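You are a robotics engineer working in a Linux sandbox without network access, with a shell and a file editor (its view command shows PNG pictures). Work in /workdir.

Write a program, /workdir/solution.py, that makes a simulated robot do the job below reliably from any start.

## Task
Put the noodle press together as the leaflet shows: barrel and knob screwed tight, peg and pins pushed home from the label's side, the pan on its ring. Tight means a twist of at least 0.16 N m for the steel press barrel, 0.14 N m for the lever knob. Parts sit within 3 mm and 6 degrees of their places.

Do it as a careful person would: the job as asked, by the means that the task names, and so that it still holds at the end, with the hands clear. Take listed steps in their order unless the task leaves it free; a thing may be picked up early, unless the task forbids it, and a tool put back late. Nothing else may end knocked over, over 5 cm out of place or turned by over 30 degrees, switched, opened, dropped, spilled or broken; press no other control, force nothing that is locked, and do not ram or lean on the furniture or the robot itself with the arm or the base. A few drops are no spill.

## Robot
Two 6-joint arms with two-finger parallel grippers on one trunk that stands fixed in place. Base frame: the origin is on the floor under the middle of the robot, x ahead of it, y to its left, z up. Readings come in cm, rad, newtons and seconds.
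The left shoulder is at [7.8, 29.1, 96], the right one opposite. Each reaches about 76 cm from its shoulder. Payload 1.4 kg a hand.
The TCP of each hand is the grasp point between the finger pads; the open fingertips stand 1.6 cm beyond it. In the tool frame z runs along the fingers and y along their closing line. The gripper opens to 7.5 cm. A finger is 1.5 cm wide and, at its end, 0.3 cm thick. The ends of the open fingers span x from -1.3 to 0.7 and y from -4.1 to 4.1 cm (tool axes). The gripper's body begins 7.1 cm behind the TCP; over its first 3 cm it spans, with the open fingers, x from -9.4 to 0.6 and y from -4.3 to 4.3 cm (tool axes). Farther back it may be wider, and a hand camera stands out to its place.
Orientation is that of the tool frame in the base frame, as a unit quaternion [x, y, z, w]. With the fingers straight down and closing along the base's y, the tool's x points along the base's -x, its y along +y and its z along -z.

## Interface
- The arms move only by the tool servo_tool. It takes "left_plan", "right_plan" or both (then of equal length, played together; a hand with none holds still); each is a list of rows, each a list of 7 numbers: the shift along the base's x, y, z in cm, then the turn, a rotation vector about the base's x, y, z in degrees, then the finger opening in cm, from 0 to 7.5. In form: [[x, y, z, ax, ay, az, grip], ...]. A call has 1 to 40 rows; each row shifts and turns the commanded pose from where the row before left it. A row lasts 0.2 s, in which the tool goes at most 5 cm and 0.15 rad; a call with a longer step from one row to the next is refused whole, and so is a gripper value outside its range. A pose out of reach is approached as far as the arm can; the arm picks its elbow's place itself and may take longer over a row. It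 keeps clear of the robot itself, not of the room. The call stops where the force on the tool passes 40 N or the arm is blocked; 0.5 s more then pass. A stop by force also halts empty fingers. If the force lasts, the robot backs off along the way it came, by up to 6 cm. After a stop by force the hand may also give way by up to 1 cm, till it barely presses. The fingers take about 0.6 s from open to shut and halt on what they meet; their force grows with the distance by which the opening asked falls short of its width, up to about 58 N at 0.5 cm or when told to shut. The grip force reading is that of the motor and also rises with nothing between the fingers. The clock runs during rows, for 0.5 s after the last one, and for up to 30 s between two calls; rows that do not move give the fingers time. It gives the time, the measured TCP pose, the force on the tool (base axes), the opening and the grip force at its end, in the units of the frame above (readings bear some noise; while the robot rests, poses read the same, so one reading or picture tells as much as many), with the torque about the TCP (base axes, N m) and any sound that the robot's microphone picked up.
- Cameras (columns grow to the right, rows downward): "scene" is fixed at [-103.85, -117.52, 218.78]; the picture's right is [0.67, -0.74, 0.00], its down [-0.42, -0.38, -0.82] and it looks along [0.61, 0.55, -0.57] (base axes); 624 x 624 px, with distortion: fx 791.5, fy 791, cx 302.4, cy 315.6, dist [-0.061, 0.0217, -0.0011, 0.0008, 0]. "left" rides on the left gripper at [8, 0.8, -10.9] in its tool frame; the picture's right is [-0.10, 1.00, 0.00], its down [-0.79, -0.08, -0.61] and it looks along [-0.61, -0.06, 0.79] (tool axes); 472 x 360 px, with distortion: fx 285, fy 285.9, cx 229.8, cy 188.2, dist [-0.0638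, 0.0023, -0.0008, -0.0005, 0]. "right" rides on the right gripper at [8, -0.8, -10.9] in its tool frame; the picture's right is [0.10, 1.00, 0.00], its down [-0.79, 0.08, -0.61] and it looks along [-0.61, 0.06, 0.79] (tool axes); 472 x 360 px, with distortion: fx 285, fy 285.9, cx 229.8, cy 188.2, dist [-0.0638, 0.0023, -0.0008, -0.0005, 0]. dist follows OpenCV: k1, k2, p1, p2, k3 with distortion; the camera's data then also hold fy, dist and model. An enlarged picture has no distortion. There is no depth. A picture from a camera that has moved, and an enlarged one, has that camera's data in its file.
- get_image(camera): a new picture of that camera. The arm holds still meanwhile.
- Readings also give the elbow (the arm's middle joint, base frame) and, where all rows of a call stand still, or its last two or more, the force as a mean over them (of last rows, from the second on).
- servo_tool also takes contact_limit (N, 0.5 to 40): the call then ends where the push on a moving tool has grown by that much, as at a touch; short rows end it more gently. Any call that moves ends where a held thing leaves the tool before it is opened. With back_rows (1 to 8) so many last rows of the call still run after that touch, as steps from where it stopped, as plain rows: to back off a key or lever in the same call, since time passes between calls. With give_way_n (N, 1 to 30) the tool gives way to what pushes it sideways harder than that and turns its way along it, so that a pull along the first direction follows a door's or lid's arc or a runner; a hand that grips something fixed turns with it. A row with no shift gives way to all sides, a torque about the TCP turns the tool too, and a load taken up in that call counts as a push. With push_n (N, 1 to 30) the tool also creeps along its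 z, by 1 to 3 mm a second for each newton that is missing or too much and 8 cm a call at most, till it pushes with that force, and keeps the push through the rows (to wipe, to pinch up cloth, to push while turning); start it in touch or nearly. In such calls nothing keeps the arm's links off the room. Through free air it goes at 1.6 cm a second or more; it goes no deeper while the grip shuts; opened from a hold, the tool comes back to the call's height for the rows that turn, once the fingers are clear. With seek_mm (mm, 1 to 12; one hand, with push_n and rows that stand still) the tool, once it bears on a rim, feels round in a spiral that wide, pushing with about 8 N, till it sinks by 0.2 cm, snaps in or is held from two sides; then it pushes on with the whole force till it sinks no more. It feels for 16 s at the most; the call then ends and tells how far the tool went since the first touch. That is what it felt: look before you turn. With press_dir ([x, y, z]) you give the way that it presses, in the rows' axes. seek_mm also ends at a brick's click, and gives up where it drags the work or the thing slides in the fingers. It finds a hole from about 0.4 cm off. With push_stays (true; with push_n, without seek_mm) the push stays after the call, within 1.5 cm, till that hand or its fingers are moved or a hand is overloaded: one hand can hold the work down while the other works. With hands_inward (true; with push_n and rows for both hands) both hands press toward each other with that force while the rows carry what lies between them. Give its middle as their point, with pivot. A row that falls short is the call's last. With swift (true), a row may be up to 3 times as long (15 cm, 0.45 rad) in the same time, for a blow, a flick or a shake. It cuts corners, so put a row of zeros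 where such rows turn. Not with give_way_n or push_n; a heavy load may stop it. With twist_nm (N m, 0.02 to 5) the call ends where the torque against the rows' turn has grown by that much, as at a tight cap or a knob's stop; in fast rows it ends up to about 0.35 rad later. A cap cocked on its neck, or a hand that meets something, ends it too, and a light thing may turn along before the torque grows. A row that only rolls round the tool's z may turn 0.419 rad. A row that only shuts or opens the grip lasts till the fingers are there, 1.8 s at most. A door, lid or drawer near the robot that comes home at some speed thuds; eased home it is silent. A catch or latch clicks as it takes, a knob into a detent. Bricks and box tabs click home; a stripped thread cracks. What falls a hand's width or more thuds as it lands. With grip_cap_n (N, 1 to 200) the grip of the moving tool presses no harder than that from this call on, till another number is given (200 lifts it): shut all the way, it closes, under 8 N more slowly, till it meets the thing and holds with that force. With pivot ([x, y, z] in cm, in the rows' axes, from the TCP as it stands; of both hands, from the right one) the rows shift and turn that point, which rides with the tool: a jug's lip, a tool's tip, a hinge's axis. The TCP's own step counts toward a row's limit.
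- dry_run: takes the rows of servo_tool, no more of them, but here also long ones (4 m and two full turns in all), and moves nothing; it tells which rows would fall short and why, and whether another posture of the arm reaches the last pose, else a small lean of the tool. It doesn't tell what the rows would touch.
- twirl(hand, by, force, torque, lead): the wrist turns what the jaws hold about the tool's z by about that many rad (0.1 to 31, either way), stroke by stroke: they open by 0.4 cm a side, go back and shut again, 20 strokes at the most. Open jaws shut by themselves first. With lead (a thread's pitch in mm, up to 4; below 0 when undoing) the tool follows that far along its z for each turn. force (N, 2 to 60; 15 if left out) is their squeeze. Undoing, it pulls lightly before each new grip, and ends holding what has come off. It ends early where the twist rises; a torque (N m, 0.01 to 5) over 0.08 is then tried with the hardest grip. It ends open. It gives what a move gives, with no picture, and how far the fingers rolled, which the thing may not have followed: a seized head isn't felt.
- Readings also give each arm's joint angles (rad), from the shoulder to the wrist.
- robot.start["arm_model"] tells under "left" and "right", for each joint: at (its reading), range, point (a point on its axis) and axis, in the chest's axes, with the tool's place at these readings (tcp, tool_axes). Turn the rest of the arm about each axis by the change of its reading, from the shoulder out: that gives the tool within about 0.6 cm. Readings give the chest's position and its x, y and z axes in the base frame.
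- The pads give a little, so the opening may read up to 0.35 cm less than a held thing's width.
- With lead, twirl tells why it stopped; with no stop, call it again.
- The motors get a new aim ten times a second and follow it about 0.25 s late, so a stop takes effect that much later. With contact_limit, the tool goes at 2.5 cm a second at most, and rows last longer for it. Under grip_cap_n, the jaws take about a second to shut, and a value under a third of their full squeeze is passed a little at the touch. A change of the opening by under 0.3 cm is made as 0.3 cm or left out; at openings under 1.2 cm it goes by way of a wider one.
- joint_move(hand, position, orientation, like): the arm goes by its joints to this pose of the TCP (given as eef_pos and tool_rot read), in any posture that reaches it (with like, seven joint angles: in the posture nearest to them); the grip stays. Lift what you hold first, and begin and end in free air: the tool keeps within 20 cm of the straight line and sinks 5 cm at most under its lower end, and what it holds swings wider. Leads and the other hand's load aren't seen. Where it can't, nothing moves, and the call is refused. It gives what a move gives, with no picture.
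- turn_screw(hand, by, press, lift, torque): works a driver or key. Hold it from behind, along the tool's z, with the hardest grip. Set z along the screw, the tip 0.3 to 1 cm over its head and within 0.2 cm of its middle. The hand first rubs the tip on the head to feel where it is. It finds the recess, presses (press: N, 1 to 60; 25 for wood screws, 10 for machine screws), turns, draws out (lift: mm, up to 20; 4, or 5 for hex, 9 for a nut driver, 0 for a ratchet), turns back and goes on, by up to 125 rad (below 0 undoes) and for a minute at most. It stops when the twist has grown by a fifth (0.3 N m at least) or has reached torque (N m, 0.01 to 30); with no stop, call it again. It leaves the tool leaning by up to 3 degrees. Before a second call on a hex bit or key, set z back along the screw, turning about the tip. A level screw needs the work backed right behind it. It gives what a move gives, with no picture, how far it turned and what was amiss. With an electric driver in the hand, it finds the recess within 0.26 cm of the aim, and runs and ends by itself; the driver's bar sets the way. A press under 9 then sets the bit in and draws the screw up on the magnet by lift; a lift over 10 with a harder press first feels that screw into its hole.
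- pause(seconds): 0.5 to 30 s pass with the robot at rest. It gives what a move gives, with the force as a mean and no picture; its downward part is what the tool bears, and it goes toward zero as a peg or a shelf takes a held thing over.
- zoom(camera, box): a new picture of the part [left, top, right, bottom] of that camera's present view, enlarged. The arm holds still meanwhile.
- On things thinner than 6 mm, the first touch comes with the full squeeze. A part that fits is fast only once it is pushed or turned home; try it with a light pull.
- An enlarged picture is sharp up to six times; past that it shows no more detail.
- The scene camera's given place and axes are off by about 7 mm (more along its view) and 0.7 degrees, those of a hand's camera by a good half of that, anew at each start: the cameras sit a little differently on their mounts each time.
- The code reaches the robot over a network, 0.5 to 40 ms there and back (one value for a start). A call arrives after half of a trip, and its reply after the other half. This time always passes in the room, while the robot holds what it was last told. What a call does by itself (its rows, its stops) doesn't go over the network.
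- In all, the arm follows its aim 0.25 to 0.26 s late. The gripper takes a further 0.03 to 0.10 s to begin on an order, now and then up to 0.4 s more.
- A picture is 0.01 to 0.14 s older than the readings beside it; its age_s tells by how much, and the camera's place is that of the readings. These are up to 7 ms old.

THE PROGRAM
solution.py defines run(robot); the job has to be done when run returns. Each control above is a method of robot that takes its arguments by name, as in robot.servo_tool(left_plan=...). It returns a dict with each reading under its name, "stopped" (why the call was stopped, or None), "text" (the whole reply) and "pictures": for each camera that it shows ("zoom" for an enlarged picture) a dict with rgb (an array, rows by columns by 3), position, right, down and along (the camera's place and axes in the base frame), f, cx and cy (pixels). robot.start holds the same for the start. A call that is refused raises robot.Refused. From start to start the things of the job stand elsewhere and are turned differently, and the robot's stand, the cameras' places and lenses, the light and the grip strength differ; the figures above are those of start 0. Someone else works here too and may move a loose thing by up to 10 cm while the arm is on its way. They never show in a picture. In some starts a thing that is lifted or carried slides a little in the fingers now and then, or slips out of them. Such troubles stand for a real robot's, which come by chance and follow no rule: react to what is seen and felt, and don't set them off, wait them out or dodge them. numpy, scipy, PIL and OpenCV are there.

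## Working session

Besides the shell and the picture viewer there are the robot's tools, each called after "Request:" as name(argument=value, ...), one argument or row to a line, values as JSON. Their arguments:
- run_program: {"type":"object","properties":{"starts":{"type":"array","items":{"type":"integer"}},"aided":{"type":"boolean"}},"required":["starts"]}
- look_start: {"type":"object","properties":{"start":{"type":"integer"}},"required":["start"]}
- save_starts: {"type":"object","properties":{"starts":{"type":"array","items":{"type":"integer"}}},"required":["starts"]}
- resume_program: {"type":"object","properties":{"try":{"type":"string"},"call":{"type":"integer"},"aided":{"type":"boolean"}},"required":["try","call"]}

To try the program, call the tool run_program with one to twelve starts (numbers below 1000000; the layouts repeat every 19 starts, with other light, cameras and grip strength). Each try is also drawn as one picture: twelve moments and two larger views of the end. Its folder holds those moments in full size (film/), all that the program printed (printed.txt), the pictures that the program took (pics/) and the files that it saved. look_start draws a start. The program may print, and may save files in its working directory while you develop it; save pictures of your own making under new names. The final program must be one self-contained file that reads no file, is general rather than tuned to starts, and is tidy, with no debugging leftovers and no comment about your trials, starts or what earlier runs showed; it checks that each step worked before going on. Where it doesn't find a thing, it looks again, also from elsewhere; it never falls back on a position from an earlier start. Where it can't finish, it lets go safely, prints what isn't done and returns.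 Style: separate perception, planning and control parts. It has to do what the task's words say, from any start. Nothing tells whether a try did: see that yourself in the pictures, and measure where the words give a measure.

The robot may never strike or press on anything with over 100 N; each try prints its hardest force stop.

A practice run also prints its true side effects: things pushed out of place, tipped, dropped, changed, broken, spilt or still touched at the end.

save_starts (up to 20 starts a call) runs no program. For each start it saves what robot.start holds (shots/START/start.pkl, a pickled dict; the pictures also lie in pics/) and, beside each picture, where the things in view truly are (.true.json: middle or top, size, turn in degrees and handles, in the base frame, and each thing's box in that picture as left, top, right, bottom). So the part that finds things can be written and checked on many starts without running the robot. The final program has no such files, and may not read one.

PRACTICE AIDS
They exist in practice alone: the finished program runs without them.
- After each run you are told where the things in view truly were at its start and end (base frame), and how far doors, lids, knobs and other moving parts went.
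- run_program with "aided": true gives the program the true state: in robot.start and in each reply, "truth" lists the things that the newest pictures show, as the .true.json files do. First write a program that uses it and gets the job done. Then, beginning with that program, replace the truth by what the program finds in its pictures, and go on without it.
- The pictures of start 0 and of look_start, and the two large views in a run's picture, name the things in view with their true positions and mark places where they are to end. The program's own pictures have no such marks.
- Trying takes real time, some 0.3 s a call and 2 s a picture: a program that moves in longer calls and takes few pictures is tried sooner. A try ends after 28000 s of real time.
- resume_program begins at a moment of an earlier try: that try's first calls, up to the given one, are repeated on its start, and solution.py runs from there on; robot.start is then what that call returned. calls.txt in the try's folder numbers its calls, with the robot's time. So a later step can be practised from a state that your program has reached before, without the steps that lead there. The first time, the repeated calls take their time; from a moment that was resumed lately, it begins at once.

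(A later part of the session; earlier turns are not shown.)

```bash
cd /workdir && cat src/c1_vision.py
```

```text
# ======================================================================================
# Perception 1: fitting the models' edges to pictures
# ======================================================================================

class Unknown:
    """A vector that the pictures are to tell, with a normal prior around zero."""

    def __init__(self, spread):
        self.spread = np.array(spread, float)
        self.value = np.zeros(len(self.spread))


def spread6(shifts, turns):
    """Spreads of a pose from cm and degrees, each a number or one per axis."""
    return np.r_[np.broadcast_to(shifts, 3), np.broadcast_to(turns, 3) * DEG]


class Calibration:
    """What lies between an arm's readings and the true poses of its tool and camera."""

    PLAY = np.array([0.16, 0.07, 0.02, 0.03, 0.07, 0.07]) * DEG

    def __init__(self, hand):
        self.hand = hand
        self.offsets = Unknown(np.array([1.2, 1.5, 1.5, 2.5, 2.5, 2.5]) * DEG)
        self.footing = Unknown(spread6((0.9, 0.4, 0.5), (0.4, 0.8, 0.05)))
        self.mount = Unknown(spread6(0.35, 0.3))

    def base(self):
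        at = frame(origin=arm_base(self.hand))
        return at @ twist(self.footing.value) @ inv(at)

    def forward(self, q):
        return self.base() @ forward(self.hand, q)

    def inverse(self, tools):
        return inverse(self.hand, inv(self.base()) @ tools)

    def balls(self, q, riding):
        centres, radii = arm_balls(self.hand, q, riding)
        return apply(self.base(), centres), radii

    def true_joints(self, read, strain=0.0):
        return read + self.offsets.value + joint_sag(self.hand, read) - self.PLAY * strain

    def read_joints(self, true, strain=0.0):
        return 2 * true - self.true_joints(true, strain)


class Stance:
    """An arm as it stands at one moment."""

    def __init__(self, calibration, read, strain, width):
        self.calibration, self.hand, self.width = calibration, calibration.hand, width
        self.bent = calibration.true_joints(read, strain) - calibration.offsets.value
        self.slack = Unknown(spread6(0.05, 0.1))
        self.unknowns = [calibration.offsets, calibration.footing, self.slack]

    def joints(self):
        return self.bent + self.calibration.offsets.value

    def pose(self):
        return self.calibration.forward(self.joints()) @ twist(self.slack.value)

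    def balls(self):
        return self.calibration.balls(self.joints(), hand_balls(self.width))


class Body:
    """A thing of the job. It stands in the room or rides on a carrier: the stand or a hand."""

    def __init__(self, kind, pivot, spread, rest=None):
        self.kind, self.shape = kind, SHAPES[kind]
        self.put(pivot, spread, rest)

    def put(self, pivot, spread, rest=None, carrier=None):
        """Believe it at carrier * pivot * rest, give or take the spread about the pivot."""
        self.carrier, self.pivot, self.error = carrier, pivot, Unknown(spread)
        self.rest = np.eye(4) if rest is None else rest

    def loosen(self, spread):
        self.put(self.pivot @ twist(self.error.value), spread, self.rest, self.carrier)

    def local(self):
        return self.pivot @ twist(self.error.value) @ self.rest

    def chain(self, picture=None):
        """The carriers, a hand taken as it stood when the picture was made."""
        if self.carrier is None:
            return []
        if isinstance(self.carrier, Body):
            return [self.carrier]
        return [picture.stances[self.carrier.hand] if picture else self.carrier.stance]

    def pose(self, picture=None):
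        chain = self.chain(picture)
        return chain[0].pose() @ self.local() if chain else self.local()

    @property
    def unknowns(self):
        return [self.error]

    def middle(self):
        return apply(self.pose(), self.shape.middle)


def camera_pose(data):
    u, _, v = np.linalg.svd(np.array([data["right"], data["down"], data["along"]], float).T)
    return frame(u @ v, data["position"])


# Paints: the hue in degrees, its spread, and the least depth of colour.
HUES = {"green": (-135, 20, 0.08), "yellow": (-82, 17, 0.13), "brown": (-55, 11, 0.15), "red": (-20, 19, 0.15)}


class Picture:
    """A pinhole picture, with the arms' stances at its moment."""

    def __init__(self, data, camera, stances, mount, tool_read=None):
        self.camera, self.stances, self.mount = camera, stances, mount
        self.focal = np.array([data["f"], data.get("fy") or data["f"]], float)
        self.centre = np.array([data["cx"], data["cy"]], float) + PIXEL_SHIFT
        self.rgb = np.ascontiguousarray(data["rgb"][..., :3])
        if data.get("dist") is not None:
            self.rgb = cv2.undistort(self.rgb, self.intrinsics(), np.array(data["dist"], float))
        self.size = np.array(self.rgb.shape[1::-1])
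        self.given = camera_pose(data)
        self.stance = stances.get(camera)
        self.unknowns = [mount]
        if self.stance:
            self.given = inv(tool_read) @ self.given
            self.unknowns += self.stance.unknowns
            self.gripper = gripper_shape(self.stance.width)
        self._tones = self._paints = None

    def intrinsics(self):
        return np.array([[self.focal[0], 0, self.centre[0]], [0, self.focal[1], self.centre[1]], [0, 0, 1]])

    def pose(self):
        mounted = self.given @ twist(self.mount.value)
        return self.stance.pose() @ mounted if self.stance else mounted

    def view_of(self, body):
        return inv(self.pose()) @ body.pose(self)

    def project(self, points):
        return points[..., :2] / np.maximum(points[..., 2:], 1e-3) * self.focal + self.centre

    def tones(self):
        """Brightness and two colour differences; colour counts more, as shadows leave it alone."""
        if self._tones is None:
            mix = np.array([[0.33, 0.34, 0.33], [1.1, -1.1, 0], [-0.35, -0.35, 0.7]], np.float32)
            self._tones = cv2.GaussianBlur(cv2.transform(self.rgb.astype(np.float32), mix), (0, 0), 0.8)
        return self._tones

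    def paints(self):
        """How much each pixel looks like each paint, judged against the bench's green."""
        if self._paints is None:
            logs = np.log(cv2.GaussianBlur(self.rgb.astype(np.float32), (0, 0), 0.9) + 8)
            chroma, light = logs[..., ::2] - logs[..., 1:2], logs.mean(-1)
            greenish = (chroma[..., 0] < -0.09) & (chroma[..., 1] < -0.02) & (light > 3.9)
            bench = np.median(chroma[greenish], 0) if greenish.sum() > 3000 else np.float32([-0.21, -0.21])
            a, b = np.moveaxis(chroma - bench - 0.21, -1, 0)
            hue, depth = np.arctan2(b, a) / np.float32(DEG), np.hypot(a, b)
            paints = {name: np.clip((depth - least) / 0.07, 0, 1) * np.exp(-0.5 * (wrap(hue - mean, 360) / spread) ** 4)
                      for name, (mean, spread, least) in HUES.items()}
            paints["grey"] = np.clip((0.17 - depth) / 0.07, 0, 1)
            usual = cv2.blur(paints["green"] * light, (61, 61)) / (cv2.blur(paints["green"], (61, 61)) + 1e-4)
            odd = np.clip((np.abs(light - usual) - 0.12) / 0.4, 0, 1)
            paints["steel"] = np.maximum(np.minimum(paints["green"] + paints["grey"], 1) * odd, 0.7 * paints["grey"])
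            self._paints = {name: (255 * np.clip(p, 0, 1)).astype(np.uint8) for name, p in paints.items()}
        return self._paints

    def silhouette(self, shape, view, grow=0):
        mask = np.zeros(self.rgb.shape[:2], np.uint8)
        for hull in shape.hulls:
            seen = apply(view, hull)
            if seen[:, 2].max() > 2:
                seen[:, 2] = np.maximum(seen[:, 2], 1.0)
                cv2.fillConvexPoly(mask, cv2.convexHull(np.round(self.project(seen)).astype(np.int32)), 1)
        return cv2.dilate(mask, np.ones((2 * grow + 1,) * 2, np.uint8)) > 0

    def open_view(self, bodies, grow=2):
        """The pixels that show neither the robot nor any of the given bodies."""
        back = inv(self.pose())
        covered = self.silhouette(self.gripper, back @ self.stance.pose(), 5).astype(np.uint8)
        for centres, radii in [s.balls() for s in self.stances.values() if s is not self.stance]:
            for centre, radius in zip(apply(back, centres), radii):
                if centre[2] > max(radius, 0.5 * norm(centre[:2])):
                    size = 1.25 * (radius + 0.3) * self.focal[0] * norm(centre) / centre[2] ** 2
                    cv2.circle(covered, tuple(int(v) for v in self.project(centre)), int(size), 1, -1)
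        for body in bodies:
            covered |= self.silhouette(body.shape, self.view_of(body), grow)
        return covered == 0

    def contrast(self, pixels, normals, reach):
        """Along each normal, from -reach to reach: where the edges are and how strong, 0 to 1."""
        steps = np.arange(-reach - 2, reach + 3)
        line = pixels[:, None] + steps[:, None] * normals[:, None]
        profile = 0
        for aside in (-2, 0, 2):
            at = (line + aside * normals[:, None, ::-1] * (-1, 1)).astype(np.float32)
            profile = profile + cv2.remap(self.tones(), at, None, cv2.INTER_LINEAR, borderMode=cv2.BORDER_REPLICATE) / 3
        slope = norm(profile[:, 2:] - profile[:, :-2]) / 2
        before, here, after = slope[:, :-2], slope[:, 1:-1], slope[:, 2:]
        peak = (here > before) & (here >= after)
        places = steps[2:-2] + np.where(peak, 0.5 * (before - after) / np.minimum(before - 2 * here + after, -1e-6), 0)
        strength = np.maximum(here / (profile[:, 2:-2, 0] + 50) - 0.008, 0) * peak
        return places, strength / (strength + 0.025)

    def blocked(self, points, bodies):
        """Which points (camera frame) the robot or the given bodies hide."""
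        pose = self.pose()
        solids = [(b.shape, b.pose(self)) for b in bodies]
        if self.stance:
            solids.append((self.gripper, self.stance.pose()))
        balls = [s.balls() for hand, s in self.stances.items() if hand != self.camera]
        return hidden_from(pose[:3, 3], apply(pose, points), solids, balls)


def hidden_from(eye, points, solids, balls):
    """Which points lie behind posed shapes or behind sets of balls."""
    hidden = np.zeros(len(points), bool)
    ranges = norm(points - eye)
    rays = (points - eye) / ranges[:, None]
    for shape, pose in solids:
        middle = apply(pose, shape.middle) - eye
        near = ~hidden & (middle @ middle - (rays @ middle) ** 2 < (shape.radius + 0.2) ** 2)
        if near.any():
            back = inv(pose)
            hidden[near] = shape.hides(apply(back, eye), apply(back, points[near]), 0.06)
    for centres, radii in balls:
        ahead = rays @ (centres - eye).T
        along = np.clip(ahead, 0, ranges[:, None])
        hidden |= (((centres - eye) ** 2).sum(1) - 2 * along * ahead + along ** 2 < (1.15 * radii + 0.1) ** 2).any(1)
    return hidden


PIXEL_SHIFT = 0.0


def outline(picture, shape, view, others, most=350):
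    """Evenly spread edge points of a shape that are in view: model points and image normals."""
    eye = inv(view)[:3, 3]
    points, tangents = shape.edges(eye)
    seen = apply(view, points)
    pixels = picture.project(seen)
    along = picture.project(seen + Shape.STEP * tangents @ view[:3, :3].T) - pixels
    share = norm(along) / 3 * ((seen[:, 2] > 2) & (pixels > 5).all(1) & (pixels < picture.size - 6).all(1))
    share *= min(1.0, 2 * most / max(np.minimum(share, 1).sum(), 1))
    keep = np.flatnonzero(np.arange(len(points)) * 0.6180339887 % 1 < share)
    keep = keep[~shape.hides(eye, points[keep], -0.03)]
    keep = keep[~picture.blocked(seen[keep], others)]
    return points[keep], along[keep][:, ::-1] * (1, -1) / norm(along[keep])[:, None]


def edge_gradients(picture, view, points, normals):
    """Places of points along their normals, and how a twist of the body changes them."""
    seen = apply(view, points)
    pull = normals * picture.focal / seen[:, 2:]
    pull = np.c_[pull, -(pull * seen[:, :2]).sum(1) / seen[:, 2]] @ view[:3, :3]
    return (picture.project(seen) * normals).sum(1), np.c_[pull, np.cross(points, pull)]


def search_edges(strength, effect):
    """Cross-entropy search for the standard-normal error that lays most points on edges."""
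    _, sizes, axes = np.linalg.svd(effect, full_matrices=False)
    sizes = sizes / np.sqrt(len(effect))
    axes = axes[sizes > 0.6]
    if not len(axes):
        return np.zeros(effect.shape[1])
    effect = (effect @ axes.T).astype(np.float32)
    reach, rows = strength.shape[1] // 2, np.arange(len(effect))[:, None]
    random = np.random.default_rng(0)
    tries, scale = random.normal(size=(3000, len(axes))) * 1.3, np.full(len(axes), 0.6)
    for blur in np.geomspace(max(sizes[0] / 6, 1.0), 0.8, 5):
        field = np.zeros_like(strength, np.float32)
        for k in range(-int(2.5 * blur), int(2.5 * blur) + 1):
            np.maximum(field, np.roll(strength, k, 1) * np.exp(-0.5 * (k / blur) ** 2), out=field)
        field[:, [0, -1]] = field.mean()
        places = np.clip((effect @ tries.T.astype(np.float32) + reach + 0.5).astype(int), 0, 2 * reach)
        score = field[rows, places].mean(0) - 0.004 * (tries ** 2).sum(1)
        best = tries[np.argsort(-score)[:25]]
        scale = np.minimum(0.75 * scale, 1.5 * blur / sizes[:len(axes)])
        tries = np.vstack([best, np.repeat(best, 36, 0) + random.normal(size=(900, len(axes))) * scale])
    return best[0] @ axes


class Match:
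    """The edges of one body in one picture, found within a covariance of its expected view."""

    def __init__(self, picture, body, covariance, others):
        self.picture, self.body = picture, body
        self.quality, self.count = 0.0, 0
        expected = picture.view_of(body)
        root = np.linalg.cholesky(covariance + np.diag(spread6(0.02, 0.1) ** 2))
        error = np.zeros(6)
        for stage, width in enumerate((None, 2.5, 1.2)):
            view = expected @ twist(root @ error)
            if stage < 2:
                points, normals = outline(picture, body.shape, view, others, 150 if stage == 0 else 350)
            if len(points) < 12:
                return
            places, effect = edge_gradients(picture, view, points, normals)
            effect = effect @ root
            reach = int(np.clip(3 * norm(effect).mean() + 4, 6, 110)) if stage == 0 else 7
            offsets, strength = picture.contrast(picture.project(apply(view, points)), normals, reach)
            if stage == 0:
                error = search_edges(strength, effect)
                continue
            step, rows = np.zeros(6), np.arange(len(points))
            for tolerance in (width, 0.75 * width, 0.6 * width):
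                fit = strength * np.exp(-0.5 * ((offsets - (effect @ step)[:, None]) / tolerance) ** 2)
                pick = fit.argmax(1)
                weights, found = fit[rows, pick], offsets[rows, pick]
                step = np.linalg.solve(effect.T @ (effect * weights[:, None]) + np.eye(6),
                                       effect.T @ (weights * found) - error)
            error = error + step
        self.view, self.count = expected @ twist(root @ error), len(points)
        self.points, self.normals, self.places = points, normals, places + found
        self.weights = strength[rows, pick] * (np.abs(found - effect @ step) < 2.5)
        self.quality = self.agreement(self.view)

    def agreement(self, view=None):
        """The share of the edges in view that the picture bears out, 0 to 1."""
        view = self.picture.view_of(self.body) if view is None else view
        misses = self.places - edge_gradients(self.picture, view, self.points, self.normals)[0]
        return float((self.weights * np.exp(-0.5 * (misses / 1.3) ** 2)).mean())


class Adjustment:
    """Least squares over some unknowns, from any number of matches."""

    def __init__(self, unknowns):
        self.unknowns = list(dict.fromkeys(unknowns))
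        ends = np.cumsum([len(u.value) for u in self.unknowns])
        self.starts = {u: end - len(u.value) for u, end in zip(self.unknowns, ends)}
        self.prior = np.concatenate([u.spread for u in self.unknowns]) ** -2.0
        self.covariance = np.diag(1 / self.prior)

    def effect(self, picture, body):
        """The body's view, the columns that bear on it, and their effect as twists of the body."""
        view = picture.view_of(body)
        back, columns, twists = inv(view), [], []
        involved = picture.unknowns + body.unknowns + [u for c in body.chain(picture) for u in c.unknowns]
        for unknown in dict.fromkeys(involved):
            for i in range(len(unknown.value) if unknown in self.starts else 0):
                unknown.value[i] += 1e-5
                d = (back @ picture.view_of(body)) * 1e5
                unknown.value[i] -= 1e-5
                columns.append(self.starts[unknown] + i)
                twists.append([d[0, 3], d[1, 3], d[2, 3], d[2, 1], d[0, 2], d[1, 0]])
        return view, np.array(columns, int), np.array(twists).reshape(-1, 6).T

    def match(self, picture, body, bodies, inflate=1.0):
        _, columns, effect = self.effect(picture, body)
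        covariance = effect @ self.covariance[np.ix_(columns, columns)] @ effect.T
        return Match(picture, body, covariance * inflate ** 2, [b for b in bodies if b is not body])

    def solve(self, matches, tolerances=(20, 6, 2.5, 1.2, 1.0), rounds=2):
        for _ in range(rounds):
            terms = []
            for m in matches:
                view, columns, effect = self.effect(m.picture, m.body)
                places, gradients = edge_gradients(m.picture, view, m.points, m.normals)
                terms.append((columns, gradients @ effect, m.places - places, m.weights * min(1.0, 100 / m.count)))
            values = np.concatenate([u.value for u in self.unknowns])
            step = np.zeros(len(values))
            for tolerance in tolerances:
                information, pull = np.diag(self.prior), -self.prior * values
                for columns, gradients, misses, weights in terms:
                    weights = weights / (1 + ((misses - gradients @ step[columns]) / tolerance) ** 2) ** 1.5
                    information[np.ix_(columns, columns)] += gradients.T @ (gradients * weights[:, None])
                    pull[columns] += gradients.T @ (weights * misses)
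                step = np.linalg.solve(information, pull)
            for unknown, start in self.starts.items():
                unknown.value += step[start:start + len(unknown.value)]
            tolerances = tolerances[-3:]
        self.covariance = np.linalg.inv(information)


def fit(pictures, targets, bodies, also=(), rounds=2, fixed=False):
    """Fit the targets' poses, unless they are fixed, and other unknowns to the pictures.

    Gives each target's quality of fit and number of edge points."""
    adjustment = Adjustment([b.error for b in targets if not fixed] + list(also))
    matches = []
    for body, picture in itertools.product(targets, pictures):
        match = adjustment.match(picture, body, bodies, 1.5 if matches else 1.0)
        if match.quality > 0.25:
            matches.append(match)
            adjustment.solve(matches, rounds=1)
    for _ in range(rounds - 1):
        matches = [adjustment.match(p, b, bodies, 3.0) for p in pictures for b in targets]
        matches = [m for m in matches if m.count]
        adjustment.solve([m for m in matches if m.quality > 0.2])
    result = {}
    for body in targets:
        own = [m for m in matches if m.body is body]
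        count = sum(m.count for m in own)
        result[body] = (sum(m.agreement() * m.count for m in own) / max(count, 1), count)
    return result
```

```bash
cd /workdir && sed -n 1,400p src/e_plan.py
```

```text
# ======================================================================================
# Planning 1: clearance and paths
# ======================================================================================

TRUNK = (Shape().box(-12, 17, -46, 46, 76, 86, edges=False).box(-8, 5, -6, 6, 60, 150, edges=False)
         .box(0, 12.5, 24, 36, 85, 97, edges=False).box(0, 12.5, -36, -24, 85, 97, edges=False)
         .box(-9, 12, -13, 13, 142, 162, edges=False))
FINE, FREE = 0.1, 2.0
ROOM = 0.07


class Stuck(Exception):
    """A step that did not work out."""


class Halted(Stuck):
    """A move that the robot ended early."""


class Space:
    """The clearance of one arm, and of what it carries, from everything else."""

    def __init__(self, arm, solids, other, width, load=None):
        self.hand, self.calibration, self.other, self.width = arm.hand, arm.calibration, other, width
        self.solids = [(shape, inv(pose), apply(pose, shape.middle), pad) for shape, pose, pad in solids]
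        self.riding = hand_balls(width)
        self.riding[-len(HAND_BALLS):, 3] += 0.4
        self.outer = len(self.riding) - 2
        if load is not None:
            self.riding = np.vstack([self.riding, np.c_[load, np.zeros(len(load))]])

    def joints(self, tools):
        return self.calibration.inverse(tools)

    def room(self, q):
        return joint_room(q - self.calibration.offsets.value)

    def gaps(self, q, bench=True):
        """The least gap for each set of joint angles; gaps over 4 cm count as 4."""
        flat = np.reshape(q, (-1, 6))
        gaps = [self._gaps(flat[i:i + 400], bench) for i in range(0, len(flat), 400)]
        return np.concatenate(gaps + [np.zeros(0)]).reshape(np.shape(q)[:-1])

    def _gaps(self, q, bench):
        centres, radii = self.calibration.balls(q, self.riding)
        riders = len(self.riding)
        own = norm(centres[:, self.outer:riders, None] - centres[:, None, riders + 3:]) - radii[riders + 3:]
        least = np.minimum((own - radii[self.outer:riders, None]).min((1, 2)) + 1.0, 4.0)
        centres, radii = centres[:, :-3], radii[:-3] + 0.8 * (np.arange(len(radii) - 3) >= riders)
        gaps = centres[..., 2] - radii - BENCH if bench else np.full(centres.shape[:2], 4.0)
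        squares = (centres ** 2).sum(-1)
        for shape, back, middle, pad in self.solids:
            near = squares - 2 * centres @ middle + middle @ middle < (shape.radius + radii + pad + 4) ** 2
            if near.any():
                found = shape.distance(apply(back, centres[near])) - radii[np.nonzero(near)[1]] - pad
                gaps[near] = np.minimum(gaps[near], found)
        if self.other is not None:
            balls, sizes = self.other
            apart = np.sqrt(np.maximum(squares[..., None] - 2 * centres @ balls.T + (balls ** 2).sum(1), 0))
            gaps = np.minimum(gaps, (apart - sizes).min(-1) - radii - 0.6)
        return np.minimum(gaps.min(1), least)


def straight(a, b, step=0.035):
    return np.linspace(a, b, 2 + int(np.abs(b - a).max() / step))


def find_path(space, start, goal, margin=FREE, tries=500):
    """Corner points of a free path in joint space: two trees grow till they meet."""
    ends = np.array([start, goal])
    end_gaps, end_room = space.gaps(ends) - 0.15, np.minimum(space.room(ends), 0.03) - 1e-6

    def free_part(a, b):
        q = straight(a, b)
        away = np.abs(q[:, None] - ends).max(-1)
        need = np.minimum((end_gaps + 7 * np.maximum(away - 0.04, 0)).min(1), margin)
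        bad = (space.gaps(q) < need) | (space.room(q) < end_room.min())
        return q[:bad.argmax()] if bad.any() else q

    def is_free(a, b):
        return len(free_part(a, b)) == len(straight(a, b))

    if not end_gaps[1] > -0.5:
        raise Stuck("no room for the %s arm" % space.hand)
    if is_free(start, goal):
        return [start, goal]
    random = np.random.default_rng(1)
    trees = [[[start]], [[goal]]]
    for tree, end in zip(trees, ends):
        tool = space.calibration.forward(end)
        for way in (Z, -tool[:3, 2], (Z - tool[:3, 2]) / 2):
            branch = [end]
            for q in space.joints(np.array([moved(tool, d * way) for d in (3, 6, 10, 14, 18)])):
                if np.isnan(q).any() or not is_free(branch[-1], q):
                    break
                branch = branch + [q]
                tree.append(branch)
    for i in range(tries):
        near, far = (tree[random.integers(len(tree))][-1] for tree in trees[::1 - 2 * (i % 2)])
        target = near + random.uniform(-0.2, 0.6) * (far - near)
        target = target + (0, -0.2, -0.1, 0.1, 0, 0) + random.normal(size=6) * (0.08 + 0.08 * (i // 2 % 7))
        target = np.clip(target, JOINT_LOW + 0.15, JOINT_HIGH - 0.15)
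        for tree in trees[::1 - 2 * (i % 2)]:
            branch = min(tree, key=lambda b: norm(b[-1] - target))
            part = free_part(branch[-1], target)
            if len(part) < 3:
                break
            target = part[-1]
            tree.append(branch + [target])
        if norm(trees[0][-1][-1] - trees[1][-1][-1]) < 1e-9:
            path = trees[0][-1] + trees[1][-1][-2::-1]
            for _ in range(2):
                dense = [start] + [q for a, b in zip(path, path[1:]) for q in np.linspace(a, b, 4)[1:]]
                path, at = [start], 0
                while at < len(dense) - 1:
                    at = next((k for k in range(len(dense) - 1, at + 1, -1) if is_free(dense[at], dense[k])), at + 1)
                    path.append(dense[at])
            return path
    raise Stuck("no free path for the %s arm" % space.hand)


def backed(tools, distance):
    return moved(tools, -distance * tools[..., :3, 2])


def bench_gaps(tools, width):
    """How far the hand stays above the bench."""
    balls = hand_balls(2.0)
    lowest = ((balls[:, :3] @ tools[..., 2, :3, None])[..., 0] - balls[:, 3]).min(-1)
    return tools[..., 2, 3] + lowest - np.abs(tools[..., 2, 1]) * (width - 2.0) / 2 - BENCH


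def way_costs(space, ways, leeway=0.0):
    """Costs of ways (n x k tool poses); infinite where one is out of reach or not clear.

    The first and the last pose need not be met closely, so they may lie nearer to the joints' ends."""
    q = space.joints(ways)
    room = (space.room(q) + np.r_[0.06, np.zeros(q.shape[1] - 2), 0.06]).min(1) + min(0.15 * leeway, 0.04)
    good = (room > ROOM) & (np.abs(np.diff(np.nan_to_num(q), axis=1)).max((1, 2), initial=0) < 0.9)
    good &= bench_gaps(ways, space.width).min(1) + leeway > FINE
    costs = np.full(len(ways), np.inf)
    gaps = space.gaps(q[good], False).min(1, initial=4.0) + leeway
    costs[good] = np.where(gaps > FINE, 0.5 / (np.maximum(gaps, 0) + 0.4) + 0.15 / np.minimum(room[good], 0.4), np.inf)
    return costs


# ======================================================================================
# Planning 2: grasps, and the ways of the parts into the press (in the stand's frame)
# ======================================================================================

def around(count):
    return [np.array([np.cos(a), np.sin(a), 0.0]) for a in np.arange(count) * np.pi / count]


def rim_holds():
    return [(5.05 * side * u + 3.2 * Z, u, 0.3, 9.0, 3.0) for u in around(6) for side in (1, -1)]


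# Holds: the point between the pads, the closing line, the width there, how far the fingers
# may reach below that point, and a cost.
HOLDS = {
    "stand": [((-9.5, 0, 17.0), Y, 1.8, 9.0, 0.0), ((-9.72, 0, 17.0), X, 3.55, 9.0, 2.0)],
    "die": [((0, 0, z), u, 4.8, dip, cost) for u in around(6)[1::2] for z, dip, cost in ((1.4, 0.4, 0.5), (0.9, 0.6, 0.0))],
    "barrel": [((0, 0, 3.5), u, 4.58, 9.0, 0.0) for u in around(12)],
    "plunger": [((0, 0, 9.0), Y, 3.5, 9.0, 0.0)] + [((0, 0, z), u, 3.5, 9.0, 0.5) for u in around(8) for z in (4.0, 6.0)],
    "upright": [((0, 0, 16.0), Y, 1.6, 0.9, 0.3), ((0, 0, 14.0), Y, 1.6, 9.0, 0.0), ((0, 0, 10.0), Y, 1.6, 9.0, 0.2),
                ((0, 0, 13.6), X, 4.0, 9.0, 0.3), ((0, 0, 10.0), X, 4.0, 9.0, 0.5)],
    "lever": [((x, 0, 1.4), Y, 1.8, 1.0, cost) for x, cost in ((-1.2, 0.0), (-3.3, 0.2), (-5.0, 0.7), (4.0, 1.0))],
    "head": [((0, 0, 1.0), X, 4.2, 0.7, 0.0)] + [((0, y, 1.0), X, 4.2, 0.7, 0.6) for y in (-2.0, 2.0)],
    "knob": [((0, 0, 2.4), u, 3.2, 9.0, 0.0) for u in around(12)],
    "pan": [((0, y, 3.3), X, 1.4, 1.0, cost) for y, cost in ((-7.0, 0.0), (-8.5, 0.3), (-10.0, 0.8))] + rim_holds(),
    "pin": [((0, y, 0), X, 1.6, 0.55, cost) for y, cost in ((-1.1, 0.0), (-1.6, 0.2))],
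    "peg": [((0, y, 0), X, 1.6, 0.55, cost) for y, cost in ((-1.1, 0.0), (-1.6, 0.2))],
}
PRESS_POINTS = {"lever": (10.0, 0, 1), "pan": (0, -6.5, 3.3), "die": (1.9, 0, 1)}


class Grasps:
    """All grasps of a kind of part: tool poses in its frame, widths and costs.

    Bold grasps are more finely spaced, and on narrow holds the hand may lean sideways."""

    def __init__(self, kind, down, bold):
        found = []
        for (point, closing, width, dip, cost), tilt, side in itertools.product(
                HOLDS[kind], np.arange(-180, 180, 10 / 3 if bold else 10) * DEG, (1, -1)):
            z = turn(closing, tilt)[:3, :3] @ -Z
            axes = np.array([np.cross(side * closing, z), side * closing, z]).T
            low = down @ axes
            if low[2] > -0.1 and abs(low[1]) < 0.2:
                middle, corner = np.array([0, 0, 0.4]), np.array([0.8 * np.clip(3 * low[0], -1, 1), 0, 1.6])
                excess = 0.8 * abs(low[0]) + 1.2 * low[2] - dip
                contact = middle + (corner - middle) * max(excess, 0) / max((corner - middle) @ low, 0.1)
                pose = frame(axes, -axes @ contact)
                balls = hand_balls(width)[-len(HAND_BALLS) if width < 1 else 0:]
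                centres = apply(shift(*point) @ pose, balls[:, :3] - np.reshape((0, 1.5, 3), (3, 1, 1)) * Z)
                if (SHAPES[kind].distance(centres) - balls[:, 3]).min() > -0.2:
                    for lean in (0, -10, 10, -20, 20)[:1 + 2 * bold * ((1 < width < 2) + (kind in DRIVEN))]:
                        leaning = shift(*point) @ turn(unit(np.cross(closing, down)), lean * DEG) @ pose
                        found.append((leaning, width, cost + 0.5 * (1 - low[2]) + 0.1 * abs(lean)))
        self.poses, self.widths, self.costs = (np.array(a) for a in zip(*found))


def opening(width):
    return min(width + 2.2, 7.5)


SYMMETRY = {"die": turns(Z, 6), "barrel": turns(Z, 24), "knob": turns(Z, 24), "plunger": turns(Z, 2),
            "upright": turns(Z, 2), "head": turns(Z, 2), "pin": turns(Y, 12), "peg": turns(Y, 12),
            "lever": turns(Z, 1), "pan": turns(Z, 1)}


class Step:
    """A part's way into the press: it waits at the first pose, hovers, enters, and ends at the last.

    The guides are the parts that it enters; an opener is a stage of the way that comes before.
    At the end it is pressed firm (N) and shifted snug (cm), then the fingers part by the opening."""

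    def __init__(self, name, kind, seat, entry, guides=(), hover=0.45, aside=(0, 0, 0), tip=(0, 0, 0), opener=None,
                 firm=4.0, snug=(0, 0, 0), opening=0.9, tolerance=0.26):
        self.name, self.kind, self.guides, self.tip = name, kind, guides, np.array(tip, float)
        self.firm, self.snug, self.opening, self.tolerance = firm, np.array(snug, float), opening, tolerance
        self.middle = np.zeros(3) if kind in DRIVEN else SHAPES[kind].middle * (0, 0, 1)
        self.seat, self.depth = shift(*seat), norm(entry)
        self.inward = -np.array(entry) / self.depth
        self.way = np.array([moved(self.seat, offset) for offset in
                             (entry - 2.2 * self.inward + aside, entry - hover * self.inward, np.divide(entry, 2), 0.0)])
        self.stages = [opener, self] if opener else [self]
        self.route = np.concatenate([opener.way[:3], self.way[1:]]) if opener else self.way

    def liking(self, grasps, widths):
        """Extra costs of grasps for this step."""
        if self.kind in SCREWED:
            return np.where(grasps[:, 2, 2] < -0.999, 0.0, np.inf)
        return np.where(widths < 1, np.inf, 0.0) + (self.kind in DRIVEN) * 1.5 * (1 - grasps[:, 1, 2])


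SCREWED, DRIVEN = ("barrel", "knob"), ("peg", "pin")
UPRIGHTS = ["first upright", "second upright"]
STEPS = [
    Step("die", "die", (4, 0, 10.6), (0, 0, 0.8)),
    Step("barrel", "barrel", (4, 0, 12.3), (0, 0, 0.8), hover=1.0),
    Step("plunger", "plunger", (4, 0, 10.9), (0, 0, 6.4)),
    Step("first upright", "upright", (-9.5, 1.8, 8.4), (0, 0, 3.0), aside=(0, 1.8, -0.7)),
    Step("second upright", "upright", (-9.5, -1.8, 8.4), (0, 0, 3.0), aside=(0, -1.8, -0.7)),
    Step("peg", "peg", (-9.5, -4.0, 9.9), (0, -8.4, 0), tip=(0, 8.4, 0)),
    Step("lever", "lever", (3.25, 0, 18.4), (0, 0, 2.6), ["plunger"], tip=(0.75, 0, 0), snug=(-0.25, 0, 0),
         opener=Step("lever's end", "lever", (3.25, 0, 22.0), (0, 0, 3.4), UPRIGHTS, tip=(-12.4, 0, 0), firm=0)),
    Step("pivot pin", "pin", (-9.5, -2.6, 19.7), (0, -5.6, 0), ["second upright"], tip=(0, 5.6, 0)),
    Step("fork pin", "pin", (4.0, -1.75, 19.7), (0, -5.6, 0), ["plunger"], tip=(0, 5.6, 0)),
    Step("head block", "head", (-9.5, 0, 23.4), (0, 0, 2.0), UPRIGHTS),
    Step("knob", "knob", (15.7, 0, 20.0), (0, 0, 1.0), ["lever"], hover=1.0),
    Step("pan", "pan", (4, 0, 1.5), (0, 0, 0.1), aside=(0, -11.0, -1.5), firm=0, opening=3.0, tolerance=0.19),
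]

# Where the other hand backs the press against a peg or pin: the face's y, the fingers' opening
# and the turns of their closing line about the pin, from upright, in degrees.
BACKINGS = {"peg": (4.0, 2.4, np.arange(0, 360, 15)), "pivot pin": (2.6, 2.4, np.arange(0, 360, 15)),
            "fork pin": (0.9, 4.6, (75, 90, 105, 255, 270, 285))}


# ======================================================================================
# Planning 3: views, transfers and the moving of the stand
# ======================================================================================

WORK_POSE = np.array([42.0, 24.0, -160 * DEG])
PARKED = np.array([-0.95, 0.0, 1.65, 1.3, 1.57, 0.0])


def bench_ways(tools):
    """Tool poses of a pick from the bench: waiting, nearing, gripping, lifted."""
    return np.stack([backed(tools, 5.5), backed(tools, 2.5), tools, moved(tools, 3.5 * Z)], -3)


def basis(first, hint):
    first = first / norm(first)[:, None]
    second = np.cross(first, hint)
    second /= norm(second)[:, None]
    return np.stack([first, second, np.cross(first, second)], -1)


def footprint_gaps(places, points):
    """Distances from points to the stand's base for rows of (x, y, yaw)."""
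    d = points[None, :, :2] - places[:, None, :2]
    c, s = np.cos(places[:, 2:]), np.sin(places[:, 2:])
    local = np.stack([d[..., 0] * c + d[..., 1] * s, d[..., 1] * c - d[..., 0] * s], -1)
    return norm(np.maximum(np.abs(local) - (15, 7.5), 0))


def place_of(pose):
    return np.r_[pose[:2, 3], yaw_of(pose)]


def bench_poses(places):
    poses = np.tile(np.eye(4), (len(places), 1, 1))
    c, s = np.cos(places[:, 2]), np.sin(places[:, 2])
    poses[:, 0, 0], poses[:, 0, 1], poses[:, 1, 0], poses[:, 1, 1] = c, -s, s, c
    poses[:, :2, 3], poses[:, 2, 3] = places[:, :2], BENCH
    return poses


def sliding_wrenches(poses, points):
    """The forces (N), and torques (N m) about the given points, that slide the stand through its poses."""
    feet = np.array([apply(pose, at_height(oblong(-15, 15, -7.5, 7.5), 0)) for pose in poses])
    forces = 1.0 * unit(np.gradient(feet, axis=0) * (1, 1, 0) + 1e-9)
    return np.hstack([forces.sum(1), np.cross(feet - points[:, None], forces).sum(1) * (0, 0, 0.01)])


class Transfer:
    """Which arm takes a part and how; spot is set where it only goes to another place on the bench."""

    def __init__(self, body, arm, grasp, width, cost, spot=None):
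        self.body, self.arm, self.grasp, self.width, self.cost, self.spot = body, arm, grasp, width, cost, spot


class Planner:
    def __init__(self, room, arms):
        self.room, self.arms = room, arms
        self.random = np.random.default_rng(0)
        self.known_grasps = {}
        self.unrest = 0.0

    def partner(self, arm):
        return self.arms[HANDS[1 - HANDS.index(arm.hand)]]

    def space(self, arm, width, but=(), other=None, load=False, unseen=True):
        """The other arm is taken to be at the given joint angles; if there are none, parked."""
        partner = self.partner(arm)
        riding = hand_balls(partner.width)
        if partner.held:
            skin = apply(partner.held.local(), partner.held.shape.skin)
            riding = np.vstack([riding, np.c_[skin, np.full(len(skin), 0.5)]])
        centres, radii = partner.calibration.balls(np.reshape(PARKED if other is None else other, (-1, 6)), riding)
        balls = centres.reshape(-1, 3), np.tile(radii, len(centres))
        carried = apply(arm.held.local(), arm.held.shape.skin) if load and arm.held else None
        unknown = [(UNSEEN, np.eye(4), 0.0)] if self.room.missing and unseen else []
        return Space(arm, self.room.solids(but) + [(TRUNK, np.eye(4), 0.0)] + unknown, balls, width, carried)

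    def path(self, arm, goal, other):
        """A path with as wide a berth as can be had; a load gets more, as it may slide in the fingers."""
        space = self.space(arm, max(arm.width, arm.grip), other=other, load=True)
        for margin in (3.5, FREE) if arm.held else (FREE,):
            try:
                return find_path(space, arm.joints(), goal, margin, tries=120)
            except Stuck:
                pass
        return find_path(space, arm.joints(), goal, margin=1.2)

    def view(self, arm, points, distances=(15, 30), shun=(), but=(), other=None, lowest=12, roam=False):
        """Joint angles from which the arm's camera sees the points, across the shunned directions."""
        n, target = 8000, points.mean(0)
        rise, side = self.random.uniform(lowest, 80, n) * DEG, self.random.uniform(0, 2 * np.pi, n)
        out = np.c_[np.cos(rise) * np.cos(side), np.cos(rise) * np.sin(side), np.sin(rise)]
        distance = self.random.uniform(*distances, n)
        bearing = self.random.uniform((-0.25, -0.36, 1), (0.25, -0.2, 1), (n, 3))
        cameras = np.tile(np.eye(4), (n, 1, 1))
        cameras[:, :3, :3] = basis(-out, self.random.normal(size=(n, 3))) @ np.swapaxes(basis(bearing, X), 1, 2)
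        cameras[:, :3, 3] = target + distance[:, None] * out
        space = self.space(arm, arm.width, other=other)
        q = space.joints(cameras @ inv(arm.camera))
        costs = distance / 30 + 0.25 * np.abs(q - arm.joints()).max(1) + sum(1.5 * (out @ u) ** 2 for u in shun)
        if roam:
            costs -= 0.6 * np.minimum(np.abs(q - arm.joints())[:, 3:], 1.3).sum(1)
        order = np.flatnonzero(space.room(q) > 0.1)
        solids = [(b.shape, b.pose()) for b in self.room.bodies if b not in but and not isinstance(b.carrier, Arm)]
        costs[order] += 3 * np.mean([hidden_from(point, cameras[order, :3, 3], solids, [space.other])
                                     for point in points[::len(points) // 8 + 1]], 0)
        order = order[np.argsort(costs[order])]
        for batch in np.array_split(order, len(order) // 100 + 1):
            free = batch[space.gaps(q[batch]) > FREE + 0.4]
            if len(free):
                return q[free[0]]
        raise Stuck("no view for the %s camera" % arm.hand)

    def survey(self, arm, points, count):
        """Joint angles of views that together show points on the bench from several sides."""
        space = self.space(arm, 0)
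        q = self.random.uniform((-0.7, -0.6, 0.6, -1.3, 0.6, -1.7), (1.2, 1.0, 2.3, 1.4, 2.5, 1.7), (40000, 6))
        cameras = arm.calibration.forward(q) @ arm.camera
        q = q[(cameras[:, 2, 2] < -0.6) & (cameras[:, 2, 3] > BENCH + 24) & (cameras[:, 2, 3] < BENCH + 52)][:2500]
        q = q[space.gaps(q) > FREE + 0.4][:700]
        cameras = arm.calibration.forward(q) @ arm.camera
        rays = points - cameras[:, None, :3, 3]
        ranges = norm(rays)
        rays /= ranges[..., None]
        u, v, w = np.moveaxis(rays @ cameras[:, :3, :3], -1, 0)
        worth = (np.abs(u) < 0.74 * w) & (v > -0.58 * w) & (v < 0.3 * w) & (np.abs(u) > 0.7 * (v + 0.16 * w))
        worth = worth * np.clip(45 / ranges, 0, 1) ** 2 * np.clip(-2.5 * rays[..., 2] - 0.9, 0, 1)
        chosen, novelty = [], np.ones(worth.shape)
        for _ in range(count):
            i = (worth * novelty).sum(1).argmax()
            novelty *= 1 - worth[i] * (0.45 + 0.55 * np.exp(-norm(rays - rays[i]) ** 2 / 0.15))
            chosen.append(q[i])
        tour = [arm.joints()]
        while chosen:
            tour.append(chosen.pop(int(norm(np.array(chosen) - tour[-1]).argmin())))
        return tour[1:]
```

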